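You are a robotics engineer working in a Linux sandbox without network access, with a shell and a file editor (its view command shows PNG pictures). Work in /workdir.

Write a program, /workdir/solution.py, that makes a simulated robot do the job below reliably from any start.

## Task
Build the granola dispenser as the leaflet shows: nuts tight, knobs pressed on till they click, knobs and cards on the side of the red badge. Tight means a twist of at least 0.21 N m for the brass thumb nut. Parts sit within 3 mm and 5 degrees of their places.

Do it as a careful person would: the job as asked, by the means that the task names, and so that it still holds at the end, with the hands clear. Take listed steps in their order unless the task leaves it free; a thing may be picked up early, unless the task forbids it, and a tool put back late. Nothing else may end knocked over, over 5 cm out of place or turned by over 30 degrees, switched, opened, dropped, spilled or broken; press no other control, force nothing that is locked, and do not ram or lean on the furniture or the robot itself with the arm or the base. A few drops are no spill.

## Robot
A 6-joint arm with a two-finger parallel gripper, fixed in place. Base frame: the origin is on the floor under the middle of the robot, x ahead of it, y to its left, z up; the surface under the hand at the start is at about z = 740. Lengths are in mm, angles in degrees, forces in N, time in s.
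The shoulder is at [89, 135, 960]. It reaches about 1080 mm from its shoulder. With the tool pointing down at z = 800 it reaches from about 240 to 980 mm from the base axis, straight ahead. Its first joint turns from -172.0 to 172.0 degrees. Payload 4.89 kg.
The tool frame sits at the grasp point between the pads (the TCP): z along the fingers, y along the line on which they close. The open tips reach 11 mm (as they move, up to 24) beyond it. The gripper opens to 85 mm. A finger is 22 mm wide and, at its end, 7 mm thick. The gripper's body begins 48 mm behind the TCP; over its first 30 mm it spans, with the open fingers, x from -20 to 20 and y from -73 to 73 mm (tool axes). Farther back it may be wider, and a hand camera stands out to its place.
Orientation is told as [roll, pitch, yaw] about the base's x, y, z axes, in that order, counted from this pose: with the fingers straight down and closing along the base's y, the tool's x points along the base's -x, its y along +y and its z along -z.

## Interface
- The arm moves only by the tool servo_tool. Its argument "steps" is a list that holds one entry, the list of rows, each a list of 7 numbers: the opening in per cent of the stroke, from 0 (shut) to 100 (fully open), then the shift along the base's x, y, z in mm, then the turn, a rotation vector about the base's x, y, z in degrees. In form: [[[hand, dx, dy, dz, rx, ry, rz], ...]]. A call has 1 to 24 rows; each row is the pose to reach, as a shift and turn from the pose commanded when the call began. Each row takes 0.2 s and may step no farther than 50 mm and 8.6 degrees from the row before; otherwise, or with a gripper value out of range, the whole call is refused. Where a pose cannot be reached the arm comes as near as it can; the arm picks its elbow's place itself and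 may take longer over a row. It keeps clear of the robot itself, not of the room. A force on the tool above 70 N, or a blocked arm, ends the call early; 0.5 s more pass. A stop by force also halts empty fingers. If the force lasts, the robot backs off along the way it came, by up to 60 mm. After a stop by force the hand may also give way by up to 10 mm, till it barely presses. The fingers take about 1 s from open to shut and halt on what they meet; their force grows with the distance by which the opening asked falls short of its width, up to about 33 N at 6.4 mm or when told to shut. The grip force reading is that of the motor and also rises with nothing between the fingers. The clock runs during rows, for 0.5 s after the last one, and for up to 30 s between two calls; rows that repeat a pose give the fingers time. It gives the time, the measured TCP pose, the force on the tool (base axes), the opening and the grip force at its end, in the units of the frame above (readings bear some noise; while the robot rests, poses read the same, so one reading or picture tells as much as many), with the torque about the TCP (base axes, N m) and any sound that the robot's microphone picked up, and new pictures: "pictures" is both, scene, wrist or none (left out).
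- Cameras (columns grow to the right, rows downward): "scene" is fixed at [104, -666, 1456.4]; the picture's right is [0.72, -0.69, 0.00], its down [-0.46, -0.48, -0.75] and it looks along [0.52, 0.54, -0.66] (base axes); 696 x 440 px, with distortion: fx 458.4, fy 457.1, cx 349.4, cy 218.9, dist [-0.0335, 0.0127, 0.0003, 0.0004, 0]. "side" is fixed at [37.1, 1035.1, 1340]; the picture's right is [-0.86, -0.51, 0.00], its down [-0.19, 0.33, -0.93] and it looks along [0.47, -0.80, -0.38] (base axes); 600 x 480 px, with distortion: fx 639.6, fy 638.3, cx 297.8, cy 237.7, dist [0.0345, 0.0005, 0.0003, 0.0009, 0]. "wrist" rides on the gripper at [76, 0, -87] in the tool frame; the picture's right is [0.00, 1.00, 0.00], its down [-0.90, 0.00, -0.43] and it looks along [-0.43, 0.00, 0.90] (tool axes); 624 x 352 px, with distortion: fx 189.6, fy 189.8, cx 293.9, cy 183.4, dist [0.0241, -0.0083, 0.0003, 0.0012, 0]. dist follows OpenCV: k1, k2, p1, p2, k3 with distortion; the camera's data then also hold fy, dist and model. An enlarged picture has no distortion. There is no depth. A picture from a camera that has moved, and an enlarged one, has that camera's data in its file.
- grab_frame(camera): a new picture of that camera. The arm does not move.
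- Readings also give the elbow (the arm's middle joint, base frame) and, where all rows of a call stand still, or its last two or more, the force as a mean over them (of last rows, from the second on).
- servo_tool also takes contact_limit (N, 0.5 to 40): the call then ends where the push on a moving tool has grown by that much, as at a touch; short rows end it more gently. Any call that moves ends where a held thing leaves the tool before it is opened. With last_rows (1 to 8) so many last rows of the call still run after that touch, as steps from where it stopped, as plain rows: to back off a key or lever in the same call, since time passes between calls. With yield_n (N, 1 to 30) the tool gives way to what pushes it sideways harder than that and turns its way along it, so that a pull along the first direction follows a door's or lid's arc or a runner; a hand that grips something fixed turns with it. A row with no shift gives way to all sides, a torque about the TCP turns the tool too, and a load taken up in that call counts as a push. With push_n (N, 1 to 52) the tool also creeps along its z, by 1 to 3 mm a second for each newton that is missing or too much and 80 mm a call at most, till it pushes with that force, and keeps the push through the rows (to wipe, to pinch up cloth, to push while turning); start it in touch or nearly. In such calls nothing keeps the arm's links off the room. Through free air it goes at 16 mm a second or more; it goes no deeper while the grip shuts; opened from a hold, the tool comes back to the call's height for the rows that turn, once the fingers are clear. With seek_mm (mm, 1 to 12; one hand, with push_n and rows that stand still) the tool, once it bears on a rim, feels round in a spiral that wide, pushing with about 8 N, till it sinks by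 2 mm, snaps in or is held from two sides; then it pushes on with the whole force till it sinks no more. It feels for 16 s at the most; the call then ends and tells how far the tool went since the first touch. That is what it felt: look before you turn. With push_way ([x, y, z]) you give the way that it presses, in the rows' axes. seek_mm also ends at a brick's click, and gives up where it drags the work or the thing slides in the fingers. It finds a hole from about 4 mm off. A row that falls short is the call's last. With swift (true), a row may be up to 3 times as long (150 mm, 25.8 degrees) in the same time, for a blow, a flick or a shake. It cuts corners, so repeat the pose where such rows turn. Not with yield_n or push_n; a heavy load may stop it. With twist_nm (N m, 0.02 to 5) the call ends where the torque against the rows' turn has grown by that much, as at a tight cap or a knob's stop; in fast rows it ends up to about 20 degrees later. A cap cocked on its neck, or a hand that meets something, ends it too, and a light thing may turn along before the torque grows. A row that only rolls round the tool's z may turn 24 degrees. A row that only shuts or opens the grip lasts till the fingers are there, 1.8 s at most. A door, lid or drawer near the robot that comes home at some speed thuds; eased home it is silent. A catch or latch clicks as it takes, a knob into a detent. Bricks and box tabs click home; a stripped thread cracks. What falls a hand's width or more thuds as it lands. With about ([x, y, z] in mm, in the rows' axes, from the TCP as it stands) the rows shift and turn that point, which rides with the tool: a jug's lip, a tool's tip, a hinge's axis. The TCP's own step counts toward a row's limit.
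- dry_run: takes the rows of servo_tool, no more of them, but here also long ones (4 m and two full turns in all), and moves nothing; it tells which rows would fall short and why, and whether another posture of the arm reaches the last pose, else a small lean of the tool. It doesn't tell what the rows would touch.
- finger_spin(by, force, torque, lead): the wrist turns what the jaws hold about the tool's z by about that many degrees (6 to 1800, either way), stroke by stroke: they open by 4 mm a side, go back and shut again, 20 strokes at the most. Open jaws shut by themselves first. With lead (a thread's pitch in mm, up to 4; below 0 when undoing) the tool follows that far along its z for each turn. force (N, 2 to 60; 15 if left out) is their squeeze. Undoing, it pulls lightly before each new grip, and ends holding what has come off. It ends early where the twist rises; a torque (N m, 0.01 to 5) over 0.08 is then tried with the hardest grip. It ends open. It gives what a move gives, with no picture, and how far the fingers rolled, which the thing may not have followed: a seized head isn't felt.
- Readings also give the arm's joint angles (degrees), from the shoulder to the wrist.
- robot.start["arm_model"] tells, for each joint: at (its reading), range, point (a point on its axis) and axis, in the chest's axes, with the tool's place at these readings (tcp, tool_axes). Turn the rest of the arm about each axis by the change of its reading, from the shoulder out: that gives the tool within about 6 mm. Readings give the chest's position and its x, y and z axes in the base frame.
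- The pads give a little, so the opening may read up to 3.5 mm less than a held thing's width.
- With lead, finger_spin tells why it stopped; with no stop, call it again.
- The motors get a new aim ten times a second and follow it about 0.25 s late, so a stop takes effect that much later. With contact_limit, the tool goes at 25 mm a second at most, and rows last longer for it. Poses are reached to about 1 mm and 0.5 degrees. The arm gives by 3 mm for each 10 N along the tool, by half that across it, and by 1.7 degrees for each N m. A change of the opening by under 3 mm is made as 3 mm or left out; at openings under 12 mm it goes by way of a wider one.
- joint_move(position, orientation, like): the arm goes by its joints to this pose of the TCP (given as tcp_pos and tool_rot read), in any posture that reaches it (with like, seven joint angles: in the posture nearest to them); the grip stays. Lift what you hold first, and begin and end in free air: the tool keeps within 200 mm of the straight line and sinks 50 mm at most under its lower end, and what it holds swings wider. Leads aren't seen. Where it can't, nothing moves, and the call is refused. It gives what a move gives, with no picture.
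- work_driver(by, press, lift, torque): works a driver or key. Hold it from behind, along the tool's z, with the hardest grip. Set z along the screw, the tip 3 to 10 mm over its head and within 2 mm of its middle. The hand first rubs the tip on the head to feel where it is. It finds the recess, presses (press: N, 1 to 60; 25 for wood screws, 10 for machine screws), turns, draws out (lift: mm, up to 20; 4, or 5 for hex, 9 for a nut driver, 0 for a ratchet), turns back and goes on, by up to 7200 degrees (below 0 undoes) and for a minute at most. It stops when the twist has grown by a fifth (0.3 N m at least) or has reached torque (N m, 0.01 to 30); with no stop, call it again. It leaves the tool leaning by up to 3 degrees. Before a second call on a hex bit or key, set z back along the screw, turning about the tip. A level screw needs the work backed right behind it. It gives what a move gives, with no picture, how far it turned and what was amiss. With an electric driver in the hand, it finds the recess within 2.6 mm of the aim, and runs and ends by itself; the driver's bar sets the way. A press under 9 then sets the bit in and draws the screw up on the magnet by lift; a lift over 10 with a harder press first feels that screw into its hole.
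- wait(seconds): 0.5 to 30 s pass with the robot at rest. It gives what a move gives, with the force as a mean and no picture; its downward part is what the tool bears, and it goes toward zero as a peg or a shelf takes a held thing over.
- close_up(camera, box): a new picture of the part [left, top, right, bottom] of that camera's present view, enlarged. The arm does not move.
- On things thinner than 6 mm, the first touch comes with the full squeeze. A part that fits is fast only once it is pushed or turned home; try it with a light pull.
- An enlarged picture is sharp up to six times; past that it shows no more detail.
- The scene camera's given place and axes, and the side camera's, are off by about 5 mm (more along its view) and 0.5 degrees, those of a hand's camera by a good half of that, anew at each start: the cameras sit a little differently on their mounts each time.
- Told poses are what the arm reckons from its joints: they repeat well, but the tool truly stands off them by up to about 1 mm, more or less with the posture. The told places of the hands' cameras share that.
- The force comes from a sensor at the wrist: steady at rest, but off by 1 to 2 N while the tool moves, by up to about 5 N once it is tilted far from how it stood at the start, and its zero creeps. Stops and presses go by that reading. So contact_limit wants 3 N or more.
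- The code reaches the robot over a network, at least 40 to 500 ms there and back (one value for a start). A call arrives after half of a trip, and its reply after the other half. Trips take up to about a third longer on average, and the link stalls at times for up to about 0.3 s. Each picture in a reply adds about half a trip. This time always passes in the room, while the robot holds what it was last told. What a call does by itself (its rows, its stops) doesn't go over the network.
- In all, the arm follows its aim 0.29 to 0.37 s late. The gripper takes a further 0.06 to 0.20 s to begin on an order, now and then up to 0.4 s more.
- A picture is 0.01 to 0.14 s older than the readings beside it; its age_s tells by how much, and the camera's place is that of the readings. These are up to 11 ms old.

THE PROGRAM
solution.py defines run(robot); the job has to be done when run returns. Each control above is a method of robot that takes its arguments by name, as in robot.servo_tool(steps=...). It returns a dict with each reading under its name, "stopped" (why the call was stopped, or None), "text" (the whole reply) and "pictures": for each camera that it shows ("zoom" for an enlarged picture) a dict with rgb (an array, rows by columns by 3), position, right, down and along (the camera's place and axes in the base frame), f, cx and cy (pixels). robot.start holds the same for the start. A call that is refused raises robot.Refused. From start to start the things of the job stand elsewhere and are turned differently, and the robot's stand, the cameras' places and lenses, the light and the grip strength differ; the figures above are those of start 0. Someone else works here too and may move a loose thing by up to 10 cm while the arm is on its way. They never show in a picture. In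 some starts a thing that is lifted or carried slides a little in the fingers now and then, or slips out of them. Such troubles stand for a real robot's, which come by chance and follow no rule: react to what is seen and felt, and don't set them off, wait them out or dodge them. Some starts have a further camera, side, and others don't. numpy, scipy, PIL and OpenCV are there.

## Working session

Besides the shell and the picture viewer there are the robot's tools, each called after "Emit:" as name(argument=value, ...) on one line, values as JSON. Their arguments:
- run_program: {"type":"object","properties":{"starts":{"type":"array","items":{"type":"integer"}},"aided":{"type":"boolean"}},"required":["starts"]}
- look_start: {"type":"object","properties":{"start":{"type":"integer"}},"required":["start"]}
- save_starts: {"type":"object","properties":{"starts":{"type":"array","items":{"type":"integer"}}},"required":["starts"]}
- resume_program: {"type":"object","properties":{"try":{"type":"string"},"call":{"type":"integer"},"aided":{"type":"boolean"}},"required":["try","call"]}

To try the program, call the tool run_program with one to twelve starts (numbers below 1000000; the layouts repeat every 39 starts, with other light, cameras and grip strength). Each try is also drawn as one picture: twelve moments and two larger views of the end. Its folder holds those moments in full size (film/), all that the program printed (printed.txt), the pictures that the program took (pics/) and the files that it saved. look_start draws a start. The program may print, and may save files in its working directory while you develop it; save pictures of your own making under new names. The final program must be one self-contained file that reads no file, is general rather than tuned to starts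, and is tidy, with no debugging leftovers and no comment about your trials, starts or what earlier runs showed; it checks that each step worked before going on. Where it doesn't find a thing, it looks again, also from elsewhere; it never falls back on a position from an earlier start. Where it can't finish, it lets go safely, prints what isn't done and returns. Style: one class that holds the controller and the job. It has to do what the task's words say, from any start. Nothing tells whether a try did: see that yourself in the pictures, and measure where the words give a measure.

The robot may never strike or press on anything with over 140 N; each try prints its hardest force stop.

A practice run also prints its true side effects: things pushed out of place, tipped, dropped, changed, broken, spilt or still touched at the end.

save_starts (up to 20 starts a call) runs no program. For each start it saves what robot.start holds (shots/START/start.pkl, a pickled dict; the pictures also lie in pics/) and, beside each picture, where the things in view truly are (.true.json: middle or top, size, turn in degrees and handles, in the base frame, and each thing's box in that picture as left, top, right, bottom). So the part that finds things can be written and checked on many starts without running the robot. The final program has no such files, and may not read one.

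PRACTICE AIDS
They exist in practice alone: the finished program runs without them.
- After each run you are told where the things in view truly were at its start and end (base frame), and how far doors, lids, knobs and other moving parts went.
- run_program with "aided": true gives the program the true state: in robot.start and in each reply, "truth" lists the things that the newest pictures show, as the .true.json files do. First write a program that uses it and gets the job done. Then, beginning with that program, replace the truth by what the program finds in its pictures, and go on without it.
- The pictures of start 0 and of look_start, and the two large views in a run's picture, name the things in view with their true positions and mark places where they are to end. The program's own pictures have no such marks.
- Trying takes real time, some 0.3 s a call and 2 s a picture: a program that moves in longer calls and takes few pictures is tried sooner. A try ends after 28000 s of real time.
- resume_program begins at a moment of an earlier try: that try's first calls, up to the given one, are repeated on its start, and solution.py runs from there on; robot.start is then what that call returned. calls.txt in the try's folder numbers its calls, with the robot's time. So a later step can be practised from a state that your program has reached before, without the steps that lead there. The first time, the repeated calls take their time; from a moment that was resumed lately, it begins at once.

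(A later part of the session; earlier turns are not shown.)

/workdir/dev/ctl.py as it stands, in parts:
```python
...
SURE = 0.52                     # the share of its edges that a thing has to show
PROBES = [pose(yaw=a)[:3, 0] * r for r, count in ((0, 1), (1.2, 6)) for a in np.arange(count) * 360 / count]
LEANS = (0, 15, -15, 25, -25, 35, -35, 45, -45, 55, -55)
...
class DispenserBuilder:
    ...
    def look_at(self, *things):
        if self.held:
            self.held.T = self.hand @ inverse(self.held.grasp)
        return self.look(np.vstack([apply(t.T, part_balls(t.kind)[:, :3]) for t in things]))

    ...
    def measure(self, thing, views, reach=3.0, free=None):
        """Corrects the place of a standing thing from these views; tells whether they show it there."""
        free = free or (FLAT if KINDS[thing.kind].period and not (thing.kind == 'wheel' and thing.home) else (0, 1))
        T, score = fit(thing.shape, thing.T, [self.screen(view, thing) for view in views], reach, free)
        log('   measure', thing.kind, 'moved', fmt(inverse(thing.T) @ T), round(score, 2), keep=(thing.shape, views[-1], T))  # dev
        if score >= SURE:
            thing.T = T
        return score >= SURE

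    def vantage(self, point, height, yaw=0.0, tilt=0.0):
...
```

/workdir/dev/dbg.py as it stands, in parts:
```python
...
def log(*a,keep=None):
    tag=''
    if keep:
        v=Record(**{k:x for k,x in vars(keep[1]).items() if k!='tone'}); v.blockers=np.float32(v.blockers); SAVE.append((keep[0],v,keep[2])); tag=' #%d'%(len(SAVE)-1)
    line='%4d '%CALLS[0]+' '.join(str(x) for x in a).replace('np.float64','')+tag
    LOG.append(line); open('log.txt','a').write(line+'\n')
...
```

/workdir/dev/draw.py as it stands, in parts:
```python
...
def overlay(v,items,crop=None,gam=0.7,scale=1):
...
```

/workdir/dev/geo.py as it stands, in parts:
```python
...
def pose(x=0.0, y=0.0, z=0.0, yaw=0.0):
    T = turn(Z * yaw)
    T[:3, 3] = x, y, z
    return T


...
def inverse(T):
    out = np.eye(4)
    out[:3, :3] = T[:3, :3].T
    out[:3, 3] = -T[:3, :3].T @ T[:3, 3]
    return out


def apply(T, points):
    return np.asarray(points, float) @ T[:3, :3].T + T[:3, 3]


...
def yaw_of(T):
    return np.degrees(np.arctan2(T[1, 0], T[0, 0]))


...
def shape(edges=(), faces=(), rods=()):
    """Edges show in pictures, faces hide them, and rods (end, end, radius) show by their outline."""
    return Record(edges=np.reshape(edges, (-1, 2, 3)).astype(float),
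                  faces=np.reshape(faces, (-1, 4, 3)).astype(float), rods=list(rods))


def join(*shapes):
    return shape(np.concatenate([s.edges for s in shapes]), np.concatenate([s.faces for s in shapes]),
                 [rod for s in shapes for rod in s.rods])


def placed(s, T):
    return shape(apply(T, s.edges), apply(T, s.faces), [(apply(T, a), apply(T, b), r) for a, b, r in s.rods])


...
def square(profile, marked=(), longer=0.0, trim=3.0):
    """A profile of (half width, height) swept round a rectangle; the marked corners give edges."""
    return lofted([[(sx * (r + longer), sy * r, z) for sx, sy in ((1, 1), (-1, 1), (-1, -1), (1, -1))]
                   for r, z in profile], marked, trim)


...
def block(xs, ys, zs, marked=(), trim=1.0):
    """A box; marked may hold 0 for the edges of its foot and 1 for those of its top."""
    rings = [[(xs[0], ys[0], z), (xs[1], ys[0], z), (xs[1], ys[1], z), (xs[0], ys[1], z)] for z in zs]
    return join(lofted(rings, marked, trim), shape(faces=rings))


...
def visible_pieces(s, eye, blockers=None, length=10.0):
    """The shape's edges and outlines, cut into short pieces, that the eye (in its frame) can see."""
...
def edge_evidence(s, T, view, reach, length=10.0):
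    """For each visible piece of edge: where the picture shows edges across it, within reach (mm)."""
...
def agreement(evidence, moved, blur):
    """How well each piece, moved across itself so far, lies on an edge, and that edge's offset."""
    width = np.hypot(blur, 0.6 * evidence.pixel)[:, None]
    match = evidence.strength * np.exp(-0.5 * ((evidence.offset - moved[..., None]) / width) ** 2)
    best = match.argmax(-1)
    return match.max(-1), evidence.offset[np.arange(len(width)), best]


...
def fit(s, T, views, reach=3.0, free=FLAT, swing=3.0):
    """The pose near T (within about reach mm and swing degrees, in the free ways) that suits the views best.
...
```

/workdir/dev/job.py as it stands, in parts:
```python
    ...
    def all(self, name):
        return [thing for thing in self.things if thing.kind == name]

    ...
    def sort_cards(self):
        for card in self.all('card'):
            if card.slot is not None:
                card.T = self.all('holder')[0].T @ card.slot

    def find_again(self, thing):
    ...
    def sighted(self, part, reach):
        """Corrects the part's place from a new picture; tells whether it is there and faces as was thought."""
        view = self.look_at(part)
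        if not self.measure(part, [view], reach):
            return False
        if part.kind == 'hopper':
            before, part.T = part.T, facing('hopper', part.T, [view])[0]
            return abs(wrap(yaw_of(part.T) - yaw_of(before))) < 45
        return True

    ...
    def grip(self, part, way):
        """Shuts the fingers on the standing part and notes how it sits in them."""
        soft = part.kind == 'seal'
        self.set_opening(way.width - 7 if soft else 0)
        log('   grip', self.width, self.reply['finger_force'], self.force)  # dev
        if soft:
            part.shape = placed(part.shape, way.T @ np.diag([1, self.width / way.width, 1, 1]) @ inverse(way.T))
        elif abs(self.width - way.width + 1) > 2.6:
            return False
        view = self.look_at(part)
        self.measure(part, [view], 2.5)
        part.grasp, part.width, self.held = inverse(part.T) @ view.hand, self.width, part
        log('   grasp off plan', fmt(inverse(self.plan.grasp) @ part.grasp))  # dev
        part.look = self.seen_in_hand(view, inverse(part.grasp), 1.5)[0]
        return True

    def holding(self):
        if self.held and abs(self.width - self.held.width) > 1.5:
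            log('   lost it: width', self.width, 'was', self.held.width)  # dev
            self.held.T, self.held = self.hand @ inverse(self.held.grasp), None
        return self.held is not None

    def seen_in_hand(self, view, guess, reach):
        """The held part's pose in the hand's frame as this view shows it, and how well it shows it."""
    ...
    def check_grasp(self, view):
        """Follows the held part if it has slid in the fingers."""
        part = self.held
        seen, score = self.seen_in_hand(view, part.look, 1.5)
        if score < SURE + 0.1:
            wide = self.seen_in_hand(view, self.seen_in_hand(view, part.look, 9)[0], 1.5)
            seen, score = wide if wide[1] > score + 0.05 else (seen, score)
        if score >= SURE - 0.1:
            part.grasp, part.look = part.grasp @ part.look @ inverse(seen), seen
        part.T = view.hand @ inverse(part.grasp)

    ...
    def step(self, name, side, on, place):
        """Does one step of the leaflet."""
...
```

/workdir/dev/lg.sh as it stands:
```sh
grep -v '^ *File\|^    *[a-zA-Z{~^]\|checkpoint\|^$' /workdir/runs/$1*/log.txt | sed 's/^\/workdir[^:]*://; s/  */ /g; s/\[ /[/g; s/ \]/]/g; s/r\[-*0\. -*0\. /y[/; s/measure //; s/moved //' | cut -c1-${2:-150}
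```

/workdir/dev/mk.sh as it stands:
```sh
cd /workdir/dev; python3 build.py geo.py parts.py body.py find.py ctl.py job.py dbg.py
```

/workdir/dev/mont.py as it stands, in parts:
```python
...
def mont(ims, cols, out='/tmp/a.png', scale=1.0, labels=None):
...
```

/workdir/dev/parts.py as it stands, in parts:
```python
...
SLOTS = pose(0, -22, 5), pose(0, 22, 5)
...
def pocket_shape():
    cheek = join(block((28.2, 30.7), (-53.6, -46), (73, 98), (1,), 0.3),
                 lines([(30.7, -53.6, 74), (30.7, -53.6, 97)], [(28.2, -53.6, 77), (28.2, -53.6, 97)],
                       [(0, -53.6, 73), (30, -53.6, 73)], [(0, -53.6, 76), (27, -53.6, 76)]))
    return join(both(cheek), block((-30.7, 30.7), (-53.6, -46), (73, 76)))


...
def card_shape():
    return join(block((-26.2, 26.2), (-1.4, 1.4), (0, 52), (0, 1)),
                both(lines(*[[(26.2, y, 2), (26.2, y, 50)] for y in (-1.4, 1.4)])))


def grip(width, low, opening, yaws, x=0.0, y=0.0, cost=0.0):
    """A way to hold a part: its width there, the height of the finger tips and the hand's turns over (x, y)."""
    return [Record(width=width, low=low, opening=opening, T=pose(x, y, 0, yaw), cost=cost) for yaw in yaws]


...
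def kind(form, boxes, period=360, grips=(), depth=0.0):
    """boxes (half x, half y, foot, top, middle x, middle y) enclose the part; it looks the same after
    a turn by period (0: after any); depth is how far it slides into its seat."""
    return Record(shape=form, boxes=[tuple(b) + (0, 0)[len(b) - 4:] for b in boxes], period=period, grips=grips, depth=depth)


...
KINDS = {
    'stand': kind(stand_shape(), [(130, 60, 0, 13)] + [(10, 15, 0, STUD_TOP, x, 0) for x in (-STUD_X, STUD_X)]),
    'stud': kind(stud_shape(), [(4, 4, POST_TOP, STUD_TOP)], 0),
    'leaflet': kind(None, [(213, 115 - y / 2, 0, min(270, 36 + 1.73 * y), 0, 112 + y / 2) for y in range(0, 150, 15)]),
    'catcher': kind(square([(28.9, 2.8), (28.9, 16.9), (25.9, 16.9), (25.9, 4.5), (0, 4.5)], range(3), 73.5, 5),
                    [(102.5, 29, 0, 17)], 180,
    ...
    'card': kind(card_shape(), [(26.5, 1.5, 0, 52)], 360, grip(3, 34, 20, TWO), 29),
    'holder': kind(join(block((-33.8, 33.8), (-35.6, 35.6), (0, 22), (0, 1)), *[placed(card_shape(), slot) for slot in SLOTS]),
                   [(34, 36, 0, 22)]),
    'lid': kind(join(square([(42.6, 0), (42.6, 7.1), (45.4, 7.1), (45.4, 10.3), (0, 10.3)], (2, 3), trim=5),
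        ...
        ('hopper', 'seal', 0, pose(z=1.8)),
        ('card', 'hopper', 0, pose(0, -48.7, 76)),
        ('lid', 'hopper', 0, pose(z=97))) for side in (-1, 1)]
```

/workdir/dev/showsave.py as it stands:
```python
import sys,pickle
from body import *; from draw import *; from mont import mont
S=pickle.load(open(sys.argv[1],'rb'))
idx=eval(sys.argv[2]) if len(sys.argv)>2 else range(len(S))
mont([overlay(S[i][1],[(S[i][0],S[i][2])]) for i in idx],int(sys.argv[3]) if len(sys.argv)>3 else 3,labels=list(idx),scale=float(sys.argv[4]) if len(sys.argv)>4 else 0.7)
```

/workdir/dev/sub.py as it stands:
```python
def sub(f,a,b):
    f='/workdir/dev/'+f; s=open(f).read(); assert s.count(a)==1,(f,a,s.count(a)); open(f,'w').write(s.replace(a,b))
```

```bash
cd /workdir/dev; sh lg.sh 021 | grep -v "stop touch [^h]*$" | cut -c1-110 | head -130
```

```text
 376 STEP seal -1 lean 0 cost 0.3 at [685.33 372.25 739.7] y[16.75] t 1042.1
 379 seal [0.46 1.14 0.] y[-0.03] 0.92 #0
 382 seal [0.6 0.18 0.] y[0.01] 0.9 #1
 385 grip 51.6 3.9 [0. -0.4 1.8]
 386 seal [-0.22 0.93 0.] y[0.66] 0.87 #2
 386 grasp off plan [0.15 -0.81 0.11] r[-0.1 0.09 -0.36]
 386 in hand [0.13 0. -0.2] r[-0. -0.08 -0.] 0.88 #3
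 390 in hand [0.12 -0.02 -0.36] r[0. -0.09 -0.] 0.87 #4
 390 housing [1.01 -1.84 0.] y[0.08] 0.77 #5
 393 in hand [-0.03 0.02 0.1] r[0. -0.33 0.] 0.9 #6
 395 short [0.33 0.06 0.76] [-0.1 0.2 0.4]
 399 seal [0. 0.16 0.] y[-0.08] 0.89 #7
 399 STEP seal 1 lean 0 cost 1.2 at [532.93 -344.49 739.7] y[78.23] t 1085.8
 401 seal [1.45 0.16 0.] y[0.02] 0.93 #8
 404 seal [0.16 0.08 0.] y[0.03] 0.92 #9
 407 grip 50.4 3.8 [0.2 -0.3 0.3]
 408 seal [1.26 -0.13 0.] y[0.41] 0.91 #10
 408 grasp off plan [0.15 -0.82 0.12] r[-0.08 -0.15 -0.28]
 408 in hand [-0.01 0. 0.01] r[0. -0.1 -0.] 0.91 #11
 412 in hand [-0.03 -0.02 -0.08] r[-0. -0.01 -0.] 0.85 #12
 412 housing [1.32 0.58 0.] y[-1.9] 0.68 #13
 415 in hand [-0.01 0.02 -0.] r[-0. -0.24 0.] 0.9 #14
 417 short [0.16 -0.19 0.81] [-0.3 -0.3 0.4]
 421 seal [0.18 0.06 0.] y[-0.16] 0.9 #15
 421 STEP hopper -1 lean 0 cost 0.2 at [807.51 166.44 739.7] y[-88.38] t 1126.7
 424 hopper [-0.83 1.1 0.] y[0.27] 0.66 #16
 427 hopper [-0.16 -0.04 0.] y[-0.] 0.63 #17
 430 grip 2.8 28.9 [0. -0.7 0.3]
 431 hopper [-0.52 0.3 0.] y[0.01] 0.6 #18
 431 grasp off plan [-0.69 -0.28 -0.1] r[-0.06 0. 0.02]
 431 in hand [-0.25 0.35 0.58] r[-0. 0.09 -0.] 0.63 #19
 435 in hand [-0.13 0.09 -0.17] r[-0. 0.12 0.] 0.6 #20
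 435 in hand [-0.08 0. -0.27] r[-0. 0.07 0.] 0.6 #21
 435 in hand [-0.04 0.07 0.08] r[-0. 0.04 -0.] 0.6 #22
 435 seal [0.91 -0.1 0.] y[0.07] 0.68 #23
 438 in hand [0.11 0.01 -0.03] r[-0. -0.04 0.] 0.68 #24
 440 short [0.34 0.44 0.71] [0.1 0.1 1.]
 444 hopper [-0.15 0.31 0.] y[0.21] 0.49 #25
 444 NOT SEEN in place
 444 STEP hopper 1 lean 0 cost 1.7 at [802.14 -274.94 739.7] y[-57.8] t 1168.1
 446 hopper [-1.39 0. 0.] y[0.3] 0.71 #26
 449 hopper [0.22 0.18 0.] y[-0.03] 0.7 #27
 452 grip 2.8 28.0 [0.3 -0.7 0.1]
 453 hopper [-0.98 -0.07 0.] y[0.42] 0.66 #28
 453 grasp off plan [-0.16 -0.81 -0.19] r[0.13 -0.08 -0.21]
 453 in hand [-0.18 -0.19 0.43] r[0. 0.17 -0.] 0.7 #29
 458 in hand [-0.07 -0.09 0.09] y[0.] 0.58 #30
 458 in hand [-0.02 -0. -0.03] r[-0. -0.01 0.] 0.58 #31
 458 in hand [-0.05 -0.09 0.12] r[0. 0.01 0.] 0.58 #32
 458 seal [0.62 -0.68 0.] y[-0.7] 0.68 #33
 461 in hand [0.09 0.08 -0.06] r[-0. 0.01 -0.] 0.64 #34
 463 short [0.33 0.32 0.92] [0.3 0.2 2.1]
 467 hopper [-1.18 0.07 0.] y[0.03] 0.53 #35
 467 STEP card -1 lean 0 cost 2.4 at [601.1 -365.17 744.7] y[-86.75] t 1211.5
 469 card [-5.62 0.37 0.] y[-0.25] 0.79 #36
 472 card [-1.5 0.32 0.] y[-0.15] 0.79 #37
 475 grip 2.8 27.9 [0.1 -0.9 0.]
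 476 card [-1.19 0.65 0.] y[0.57] 0.61 #38
 476 grasp off plan [0.34 -1.01 -0.16] r[-0.31 -0.17 -0.66]
 476 in hand [-0.6 0.02 -1.31] r[0. 0.96 0.] 0.54 #39
 480 in hand [0.66 -0.04 -2.42] r[0. 0.67 0.] 0.6 #40
 480 in hand [10.61 0. -6.84] r[0. 3.23 0.] 0.62 #41
 480 in hand [0.2 -0.21 -0.25] r[0. 0.09 0.] 0.68 #42
 480 hopper [-0.18 -0.09 0.] y[0.13] 0.52 #43
 483 in hand [0.55 -0.06 1.11] r[-0. -2.86 -0.] 0.88 #44
 485 short [-0.1 -0.22 17.85] [0. -0.1 0.5]
 488 short [1.2 -0.12 17.85] [0.2 -0.2 0.8]
 491 short [0.5 0.88 18.05] [0.2 0. 0.8]
 494 short [-0.5 0.88 17.85] [-0.2 0.2 1.3]
 497 short [-1.2 0.38 17.75] [-0.2 -0.3 1.4]
 500 short [-0.7 -1.22 17.85] [-0.6 -0.3 1.3]
 503 short [0.7 -1.22 17.95] [0.2 -0.3 0.5]
 507 in hand [-1. 0.03 -0.45] r[0. 3.3 0.] 0.67 #45
 507 hopper [0.13 0.1 0.] y[-0.83] 0.44 #46
 510 in hand [0.96 -0.02 0.67] r[-0. -3.28 0.] 0.88 #47
 512 short [0.12 0.29 18.02] [0. 0.5 0.8]
 515 short [1.62 0.49 18.22] [-0.1 -0.1 0.4]
 518 short [0.92 0.89 18.22] [-0.5 -0.3 1.4]
 521 short [-0.48 0.99 17.92] [-0.2 -0.1 1.5]
 524 short [-0.38 -0.21 18.02] [0.1 -0.7 0.9]
 527 short [-0.68 -1.71 18.02] [-0.1 -0.3 1.4]
 530 short [0.92 -1.31 18.02] [0.2 -0.3 1.]
 534 in hand [-1.18 0.08 -0.42] r[-0. 3.52 0.] 0.68 #48
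 534 hopper [0.09 0.45 0.] y[-1.07] 0.42 #49
 537 in hand [1.19 -0.05 1.28] r[-0. -2.89 0.] 0.89 #50
 539 short [0.35 -0.11 19.12] [0. -0.5 0.8]
 542 short [1.25 -0.61 18.82] [0.4 -0.8 1.5]
 545 short [1.15 1.29 18.92] [0.2 -0.3 1.3]
 548 short [-0.55 1.29 19.02] [-0.3 -0.4 1.3]
 551 short [-0.95 -0.11 19.02] [0.2 -0.4 0.7]
 554 short [-0.85 -1.41 18.92] [0.3 -0.4 0.8]
 557 short [0.65 -1.21 19.22] [0.1 -0.2 1.]
 559 Traceback (most recent call last):
<run_path>.Trouble: the card does not go in
```

```bash
cd /workdir/dev; python3 showsave.py ../runs/021_start0/save.pkl "[25,36,37,38,42,43,44,47]" 2 0.85
```

```text
(no output)
```

View /tmp/a.png

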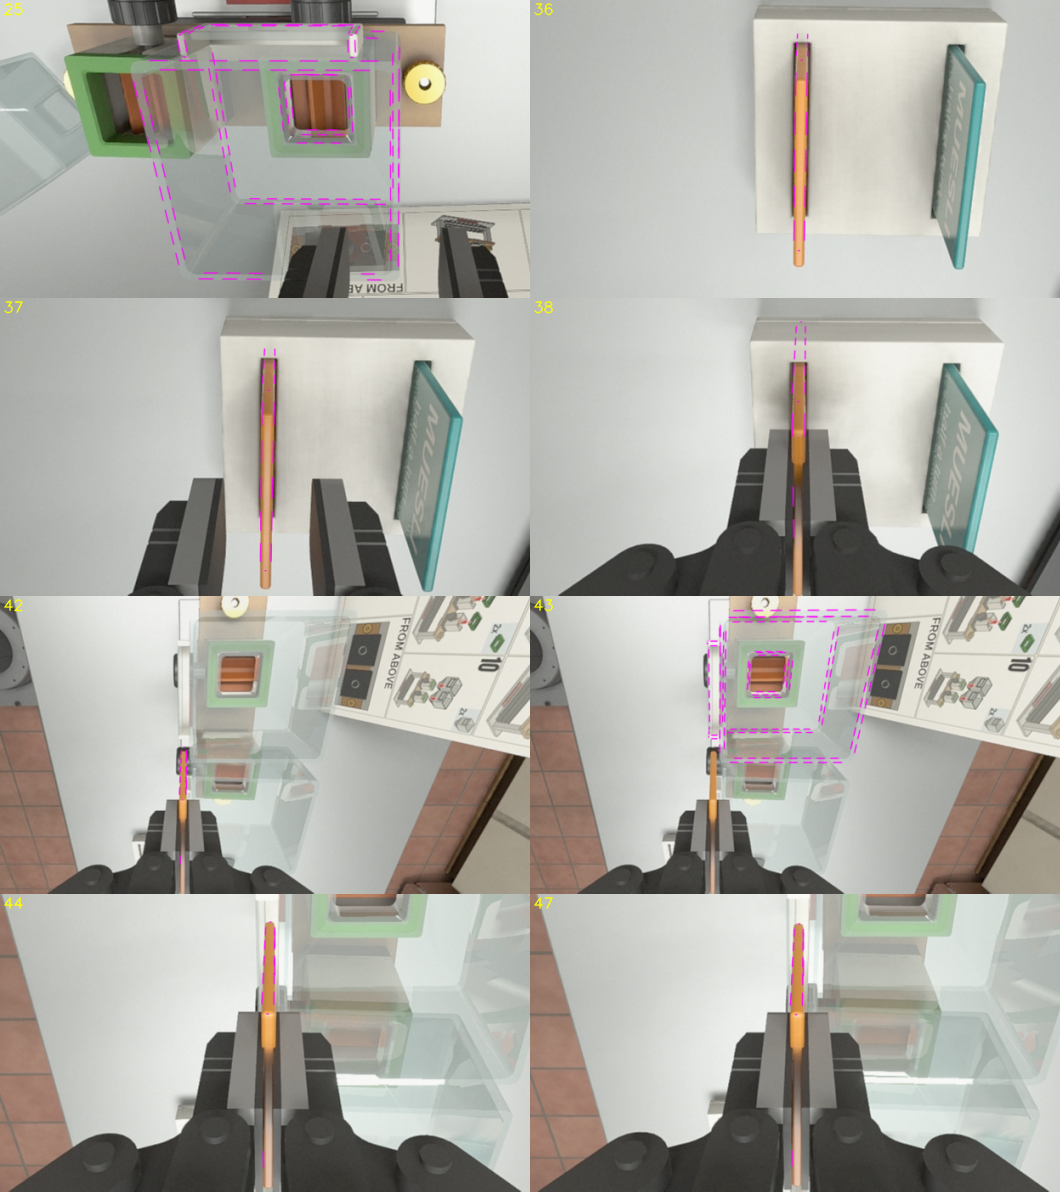

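```bash
cd /workdir/dev; cat > t4.py <<'E'
import pickle
from body import *; from draw import *; from mont import mont
np.set_printoptions(precision=2,suppress=True,linewidth=150)
S=pickle.load(open('../runs/021_start0/save.pkl','rb'))
prof=[(16.7, 0), (19.7, 0), (19.7, 13.4), (46, 38.3), (46, 104.1), (42.9, 104.1), (42.9, 38.3)]
for i in (16,17,18,20,24,25,26,30,35,43,46,49):
    s,v,T=S[i]; v.tone=cv2.GaussianBlur(16*np.sqrt(v.rgb.astype(np.float32)+6),(0,0),0.7)
    row=[]
    for k in range(8):
        sh=shape(square(prof,[k],trim=5).edges) if k<7 else pocket_shape()
        e=edge_evidence(sh,T,v,1.7) if len(visible_pieces(sh,apply(inverse(T),v.T[:3,3]),apply(inverse(T),v.blockers))) else None
        row.append('%.2f/%2d'%(agreement(e,np.zeros(len(e.points)),0.35)[0].mean(),len(e.points)) if e else '   -   ')
    print(i,*row)
mont([overlay(S[i][1],[],scale=2,gam=1.5)[a:a+400,b:b+560] for i,a,b in ((25,0,380),(46,0,250))],2)
E
python3 t4.py
```

```text
16 0.63/ 8 0.37/12 0.66/12 0.57/30 0.66/28 0.65/28 0.62/32 0.71/28
17 0.54/ 8 0.37/12 0.64/12 0.47/28 0.63/24 0.60/24 0.64/28 0.69/28
18 0.41/ 8 0.25/12 0.46/12 0.62/26 0.72/19 0.57/19 0.70/26 0.63/28
20 0.28/ 8 0.31/12 0.41/12 0.51/26 0.72/19 0.62/18 0.56/29 0.63/28
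24 0.46/ 8 0.28/12 0.69/12 0.68/26 0.72/19 0.81/18 0.64/29 0.68/28
25 0.59/ 8 0.36/ 6 0.49/12 0.42/32 0.49/28 0.57/28 0.45/32 0.39/28
26 0.73/ 8 0.54/12 0.76/12 0.52/32 0.82/28 0.75/27 0.68/32 0.63/28
30 0.40/ 8 0.38/12 0.55/12 0.40/27 0.69/20 0.72/19 0.46/26 0.61/28
35 0.55/ 8 0.26/ 6 0.48/12 0.43/32 0.57/28 0.57/28 0.57/32 0.47/28
43 0.44/ 8 0.39/ 9 0.28/12 0.62/32 0.43/32 0.54/32 0.64/32 0.49/16
46 0.35/ 8 0.37/ 6 0.28/12 0.49/32 0.44/32 0.44/32 0.41/32 0.43/18
49 0.37/ 8 0.35/ 8 0.29/12 0.45/32 0.43/32 0.44/32 0.39/32 0.37/18
```

View /tmp/a.png

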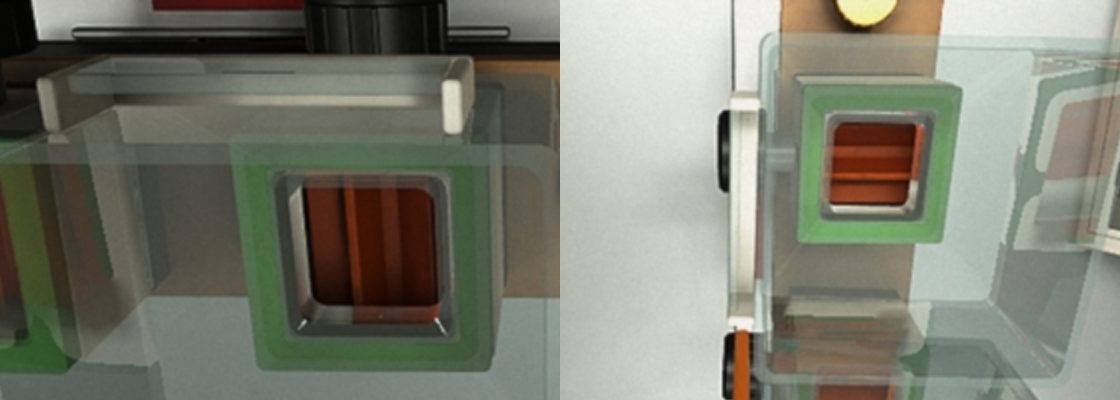

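```bash
cd /workdir/dev; cat > t4.py <<'E'
import pickle
from body import *; from draw import *; from mont import mont
np.set_printoptions(precision=2,suppress=True,linewidth=150)
S=pickle.load(open('../runs/021_start0/save.pkl','rb'))
blk=block((-33.8, 33.8), (-35.6, 35.6), (0, 22), (0, 1)); ims=[]
T0=pose(601.1,-365.17,744.7,-86.75)@inverse(SLOTS[0])
for i in (36,37,38):
    s,v,T=S[i]; v.tone=cv2.GaussianBlur(16*np.sqrt(v.rgb.astype(np.float32)+6),(0,0),0.7); v.blockers=apply(v.hand,v.fingers)
    H,sc=fit(blk,T0,[v],5); print((inverse(T0)@H)[:2,3],yaw_of(inverse(T0)@H),sc, 'with cards',fit(KINDS['holder'].shape,T0,[v],5)[1])
    sl=join(blk,*[placed(block((-27.5,27.5),(-2.2,2.2),(21,22),(1,),0.2),pose(0,y)) for y in (-22,22)],*[placed(card_shape(),s) for s in SLOTS])
    ims.append(overlay(v,[(sl,H)],scale=2,gam=1.5)[:,450:1150])
mont(ims[:2],2)
E
python3 t4.py
```

```text
[-0.54  0.16] -0.23407970517725593 0.8969290666216235 with cards 0.8653963099214096
[-0.71  0.53] -0.1893405974721628 0.7894559169167338 with cards 0.857199411135709
[-0.69  0.73] -0.3250379839726924 0.8002377876172323 with cards 0.8051951310305111
```

View /tmp/a.png

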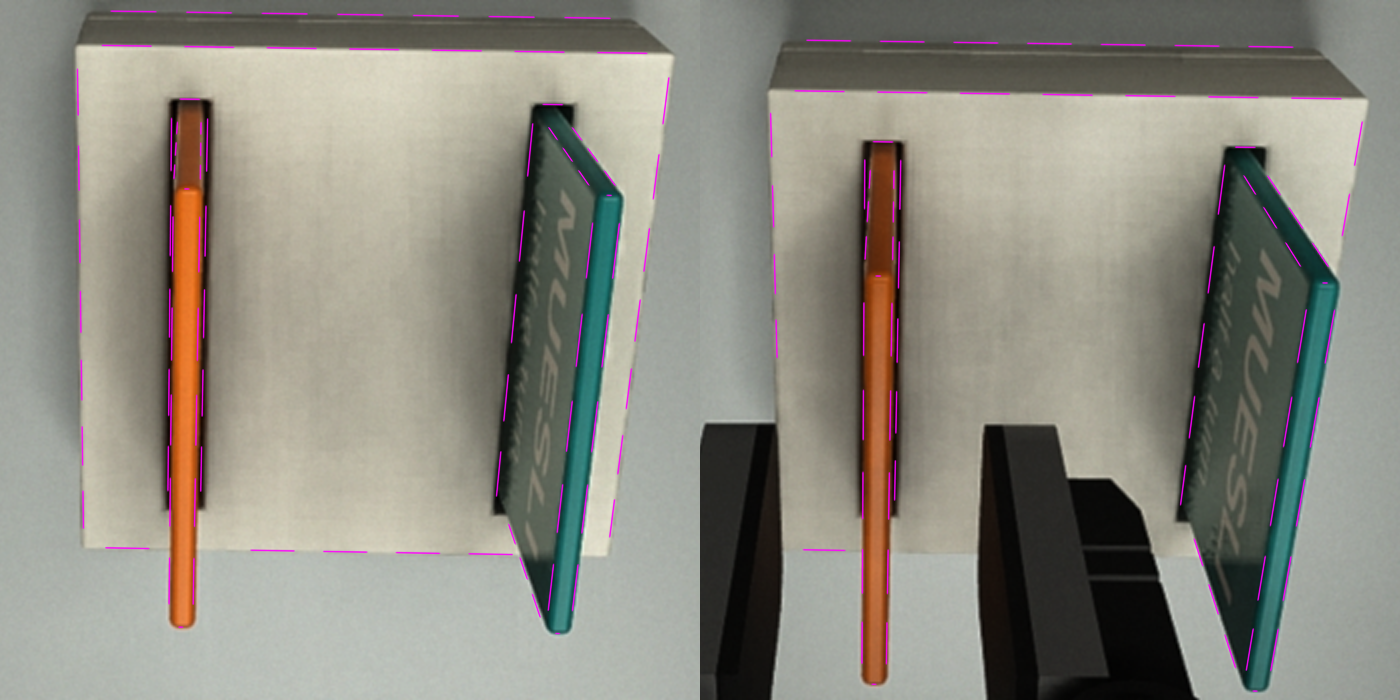

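```bash
cd /workdir/dev; python3 - <<'E'
from sub import sub
sub('parts.py',"""def grip(width""","""def holder_shape(slots=SLOTS):
    return join(block((-33.8, 33.8), (-35.6, 35.6), (0, 22), (0, 1)), *[placed(card_shape(), slot) for slot in slots])


def grip(width""")
sub('parts.py',"""kind(join(block((-33.8, 33.8), (-35.6, 35.6), (0, 22), (0, 1)), *[placed(card_shape(), slot) for slot in SLOTS]),
                   [(34, 36, 0, 22)]),""","kind(holder_shape(), [(34, 36, 0, 22)]),")
sub('job.py',"""        for card in self.all('card'):
            if card.slot is not None:
                card.T = self.all('holder')[0].T @ card.slot
""","""        \"\"\"Keeps the cards that are still in the holder with it.\"\"\"
        cards = [card for card in self.all('card') if card.slot is not None]
        for holder in self.all('holder'):
            holder.shape = holder_shape([card.slot for card in cards])
            for card in cards:
                card.T = holder.T @ card.slot
""")
sub('job.py',"""        view = self.look_at(part)
        if not self.measure(part, [view], reach):
            return False
""","""        if part.kind == 'card':
            part, = self.all('holder')
        view = self.look_at(part)
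        if not self.measure(part, [view], reach):
            return False
        self.sort_cards()
""")
sub('job.py',"        self.measure(part, [view], 2.5)\n","        self.measure(part, [view], 2.5, (1,) if part.kind == 'card' else None)\n        part.slot = None\n")
sub('job.py',"""        part = self.held
        seen, score = self.seen_in_hand(view, part.look, 1.5)
""","""        part = self.held
        if part.kind == 'card':
            return
        seen, score = self.seen_in_hand(view, part.look, 1.5)
""")
sub('ctl.py',"""        if score >= SURE:
            thing.T = T
        return score >= SURE
""","""        seen = score >= (FAINT if thing.kind == 'hopper' and thing.home else SURE)
        if seen:
            thing.T = T
        return seen
""")
sub('ctl.py',"PROBES =","FAINT = 0.38                    # the same for a clear hopper with the machine behind it\nPROBES =")
E
sh mk.sh; echo 021_start0/ck_card-1.pkl > RESUME
```

```text
(no output)
```

Emit:
resume_program(try="021_start0", call=467)

```text
start 0: the program ran to its end; ended at 1398 s after 91 calls; force stops 0; side effects: none; picture: runs/022_start0/film.png
truly, at the start (base frame, mm): crumb catcher middle [520.0, -50.0, 748.0], turned -90.0 degrees; wooden bridge middle [608.0, -49.0, 745.0], turned -91.0 degrees; dispenser chute middle [696.0, 134.0, 758.0], turned -77.0 degrees; wheel housing middle [660.0, 225.0, 770.0], turned -88.0 degrees; hopper seal middle [686.0, 373.0, 747.0], turned 106.0 degrees; clear hopper middle [804.0, 166.0, 792.0], turned -88.0 degrees; hopper lid middle [818.0, 301.0, 754.0], turned -91.0 degrees; paddle wheel middle [546.0, 141.0, 759.0], turned -79.0 degrees; orange granola card middle [601.0, -365.0, 771.0], turned -87.0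 degrees; dispenser chute middle [666.0, -236.0, 758.0], turned -126.0 degrees; wheel housing middle [936.0, -423.0, 770.0], turned -177.0 degrees; hopper seal middle [532.0, -344.0, 747.0], turned 78.0 degrees; clear hopper middle [798.0, -277.0, 792.0], turned -58.0 degrees; hopper lid middle [745.0, -430.0, 754.0], turned -98.0 degrees; paddle wheel middle [537.0, -230.0, 759.0], turned -98.0 degrees; teal muesli card middle [645.0, -363.0, 771.0], turned -87.0 degrees
truly, at the end (base frame, mm): crumb catcher middle [744.0, -49.0, 759.0], turned -90.0 degrees; wooden bridge middle [745.0, -49.0, 843.0], turned -90.0 degrees; dispenser chute middle [744.0, 3.0, 844.0], turned 180.0 degrees; wheel housing middle [744.0, 2.0, 885.0], turned -90.0 degrees; hopper seal middle [744.0, 2.0, 917.0], turned 90.0 degrees; clear hopper middle [739.0, 2.0, 964.0], turned -90.0 degrees; hopper lid middle [743.0, 2.0, 1023.0], turned -90.0 degrees; paddle wheel middle [734.0, 2.0, 888.0], turned -90.0 degrees; orange granola card middle [695.0, 3.0, 1014.0], turned -90.0 degrees; dispenser chute middle [744.0, -101.0, 844.0], turned 88.0 degrees; wheel housing middle [744.0, -102.0, 885.0], turned 88.0 degrees; hopper seal middle [744.0, -102.0, 917.0], turned 87.0 degrees; clear hopper middle [739.0, -102.0, 964.0], turned -92.0 degrees; hopper lid middle [743.0, -102.0, 1023.0], turned -92.0 degrees; paddle wheel middle [735.0, -102.0, 888.0], turned -92.0 degrees; teal muesli card middle [694.0, -99.0, 1014.0], turned -92.0 degrees
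built 20 of 20
```

```bash
cd /workdir/dev; sh lg.sh 022 | grep -v "stop touch [^h]*$" | cut -c1-110 | head -90
```

```text
 467 STEP card -1 lean 0 cost 2.4 at [601.1 -365.17 744.7] y[-86.75] t 1211.5
 469 holder [-0.44 0.04 0.] y[-0.12] 0.86 #0
 472 holder [-0.07 0.41 0.] y[-0.01] 0.85 #1
 475 grip 2.8 27.8 [0.2 -0.4 0.]
 476 card [0. 0.13 0.] y[0.] 0.81 #2
 476 grasp off plan [-1.01 -0.8 -0.2] r[-0.11 -0.08 0.17]
 476 in hand [-2.01 -0.14 2.14] r[0. 1.5 0.] 0.74 #3
 480 hopper [-0.48 -0.37 0.] y[0.13] 0.54 #4
 485 short [-0.3 0.08 19.1] [0.7 -0.1 0.7]
 488 short [1.2 0.18 1.1] [0.2 0.3 1.1]
 492 card [-0.51 1.16 0.] y[0.6] 0.88 #5
 492 STEP card 1 lean 0 cost 2.3 at [645.45 -362.19 744.7] y[-86.88] t 1262.5
 494 holder [0.17 0.1 0.] y[-0.32] 0.62 #6
 497 holder [-0.02 -0.44 0.] y[0.08] 0.83 #7
 500 grip 2.8 27.6 [0.4 -0.2 0.]
 501 card [0. 0.85 0.] y[0.] 0.75 #8
 501 grasp off plan [-0.68 -0.57 -0.28] r[0.02 -0.09 -0.04]
 501 in hand [-1.32 0.02 0.96] r[0. 1.76 0.] 0.72 #9
 505 hopper [0.71 -0.13 0.] y[-0.03] 0.5 #10
 510 short [0.18 -0.07 1.18] [-0.1 0.2 0.5]
 514 card [-0.08 0.25 0.] y[0.34] 0.92 #11
 514 STEP lid -1 lean 0 cost 0.5 at [816.99 300.43 739.7] y[-0.83] t 1309.0
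 516 lid [0.88 1.22 0.] y[0.17] 0.9 #12
 519 lid [0.03 0.12 0.] y[0.05] 0.84 #13
 522 grip 24.0 32.3 [0. -0.6 0.]
 523 lid [0.27 0.66 0.] y[-0.01] 0.85 #14
 523 grasp off plan [-0.21 -0.9 0.34] r[0.17 0.01 0.04]
 523 in hand [-0.07 0.01 0.17] r[0. 0.07 -0.] 0.85 #15
 527 in hand [0.08 -0.1 -0.2] r[0. 0.16 0.] 0.8 #16
 527 hopper [0.04 0.07 0.] y[-0.08] 0.46 #17
 530 in hand [-0.06 0.1 0.22] r[0. -0.14 -0.] 0.83 #18
 532 short [-0.04 0.21 0.84] [0.4 0.6 1.]
 536 lid [-0.34 0.18 0.] y[-0.27] 0.81 #19
 536 STEP lid 1 lean 0 cost 0.3 at [745.68 -430.21 739.7] y[82.35] t 1354.0
 538 lid [0.88 0.25 0.] y[0.07] 0.89 #20
 541 lid [0.22 -0.22 0.] y[0.15] 0.86 #21
 544 grip 23.6 33.1 [0.1 0. 0.2]
 545 lid [1.04 -0.37 0.] y[-0.38] 0.8 #22
 545 grasp off plan [-0.67 -0.78 -0.39] r[-0.15 -0.27 0.49]
 545 in hand [-0.08 -0.02 0.23] r[0. 0.05 0.] 0.81 #23
 549 in hand [-0.22 -0.17 0.02] r[-0. -0.09 -0.] 0.82 #24
 549 hopper [-0.03 -0.13 0.] y[0.11] 0.45 #25
 552 in hand [0.28 0.18 -0.21] r[0. -0.03 0.] 0.84 #26
 554 short [0.81 0.05 0.66] [-0.9 0.1 1.1]
 558 lid [-0.36 0.36 0.] y[0.42] 0.81 #27
```

View /workdir/runs/022_start0/film.png

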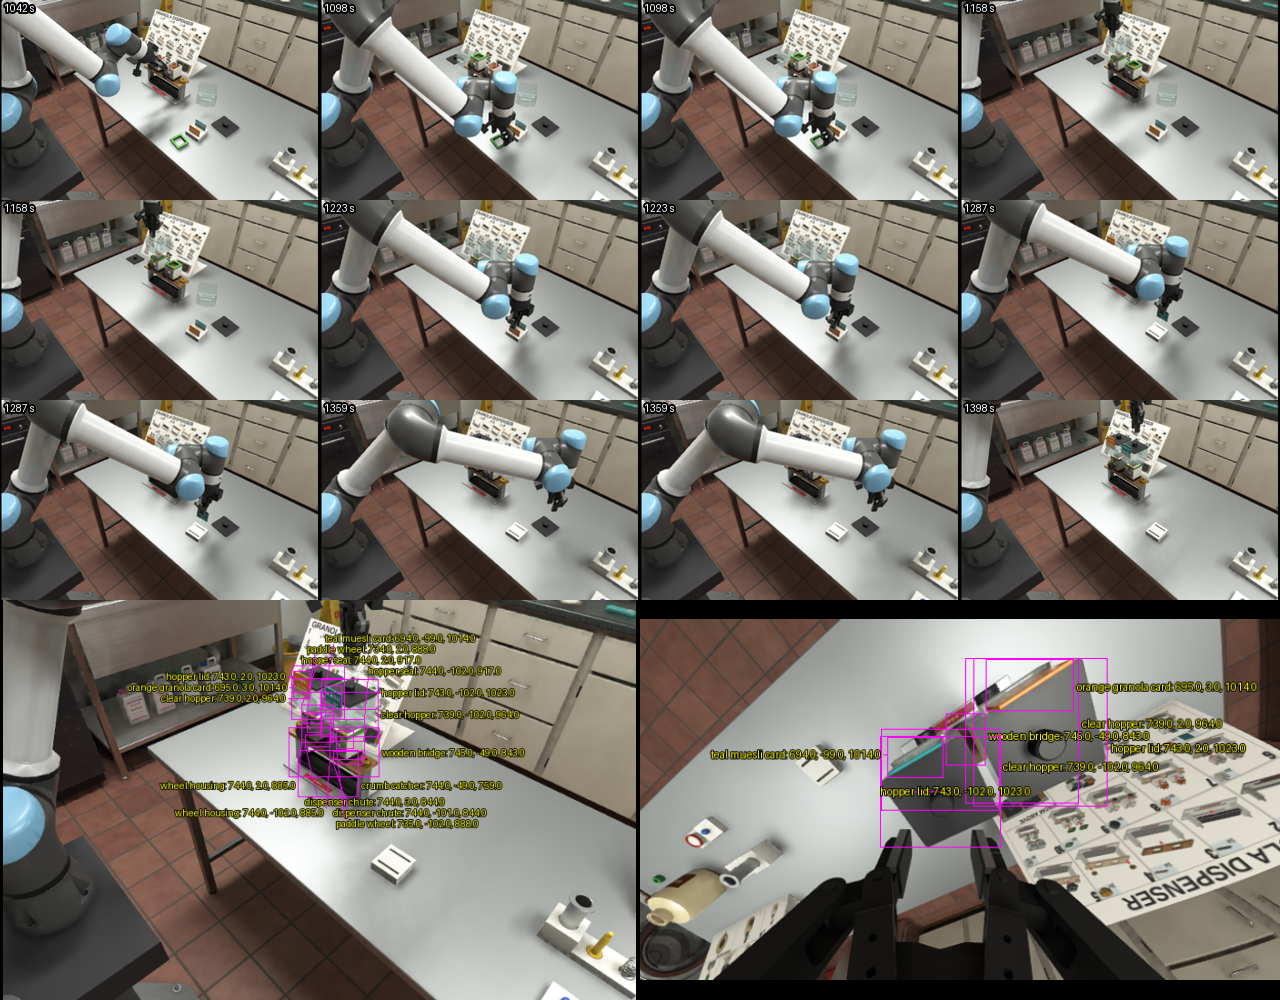

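```bash
cd /workdir/dev; rm RESUME; python3 - <<'E'
from sub import sub
sub('parts.py',"pose(0, -48.7, 76)","pose(0, -48.3, 76)")
sub('job.py',"""        if self.held and abs(self.width - self.held.width) > 1.5:
""","""        if self.held and abs(self.width - self.held.width) > 1.5:
            self.look_at(self.held)  # dev
""")
E
sh mk.sh; cat > an.py <<'E'
import sys,re,glob
for d in sorted(glob.glob('/workdir/runs/%s*'%sys.argv[1])):
    out=[]; step=''; L=open(d+'/log.txt').read().split('\n'); shorts=0; knob=[]
    def nums(s): return [float(x) for x in re.findall(r'-?\d+\.\d*(?:e-?\d+)?',s)]
    def flush():
        global shorts,knob
        if shorts>1 and not step.startswith('knob'): out.append('%s probes%d'%(step,shorts))
        if knob: out.append('%s %s'%(step,'/'.join(knob)))
        shorts=0; knob=[]
    for l in L:
        m=re.match(r' *(\d+) +(.*)',l)
        if not m:
            if re.match(r'\S*(Error|Trouble|Refused)',l): out.append('!! '+l[:120])
            continue
        c,t=m.groups(); tag=(re.findall(r'#\d+',t) or [''])[0]
        if t.startswith('STEP'): flush(); step=''.join(t.split()[1:3])
        elif t.startswith('short'):
            shorts+=1
            if step.startswith('knob'): knob.append('%.1f'%nums(t)[0])
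        elif t.startswith('in hand'):
            n=nums(t)
            if (max(map(abs,n[:3]))>1.3 or abs(n[4])>3 or n[6]<0.45) and not step.startswith('card'): out.append('%s@%s hand(%.1f,%.1f,%.1f,%.1f°)%.2f%s'%(step,c,*n[:3],n[4],n[6],tag))
        elif t.startswith('measure'):
            n=nums(t)
            if n[6]<(0.38 if 'hopper' in t else 0.55) or max(map(abs,n[:3]))>3.2: out.append('%s@%s %s(%.1f,%.1f)%.2f%s'%(step,c,t.split()[1],n[0],n[1],n[6],tag))
        elif t.startswith(('find again','found at','lost','NOT','!')): out.append('%s@%s %s'%(step,c,re.sub(r' +',' ',t)[:70]))
        elif t.startswith('stop') and 'touch' not in t[:11]: out.append('%s@%s %s'%(step,c,t[:100]))
        elif 'heard' in t and not step.startswith('knob'): out.append('%s@%s %s'%(step,c,t[t.index('heard'):][:60]))
        elif t.startswith('calibration'): 
            n=nums(t)
            if n[-1]<0.65: out.append('cal %.2f'%n[-1])
    flush(); print(d.split('/')[-1],'last',step,'|','; '.join(out)[:int(sys.argv[2]) if len(sys.argv)>2 else 900])
E
python3 an.py 018
```

```text
018_start0 last seal-1 | wheel-1@274 wheel(-1.8,0.8)0.49#55; wheel-1@274 NOT SEEN in place; wheel1@323 wheel(2.3,0.5)0.53#68; wheel1 probes8; knob-1@337 wheel(0.0,0.0)0.00#74; knob-1 6.4/6.0/-3.7; knob1@363 wheel(0.0,0.0)0.00#82; knob1 5.1/4.9/4.4/-4.2; seal-1@387 find again seal [685.99 373.93 739.7 ]; seal-1@395 found at [685.1 373.18 739.7 ] r[ 0. 0. 16.96] 1.63; seal-1@405 find again seal [685.78 374.34 739.7 ]; seal-1@413 found at [685.21 374.09 739.7 ] r[ 0. 0. 17.48] 1.61; seal-1@423 find again seal [685.84 375.46 739.7 ]; seal-1@431 found at [685.36 375.52 739.7 ] r[ 0. 0. 17.71] 1.64; seal-1@441 find again seal [686.07 376.9 739.7 ]; seal-1@449 found at [684.82 376.12 739.7 ] r[ 0. 0. 18.04] 1.64; !!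 <run_path>.Trouble: the seal could not be picked up
```

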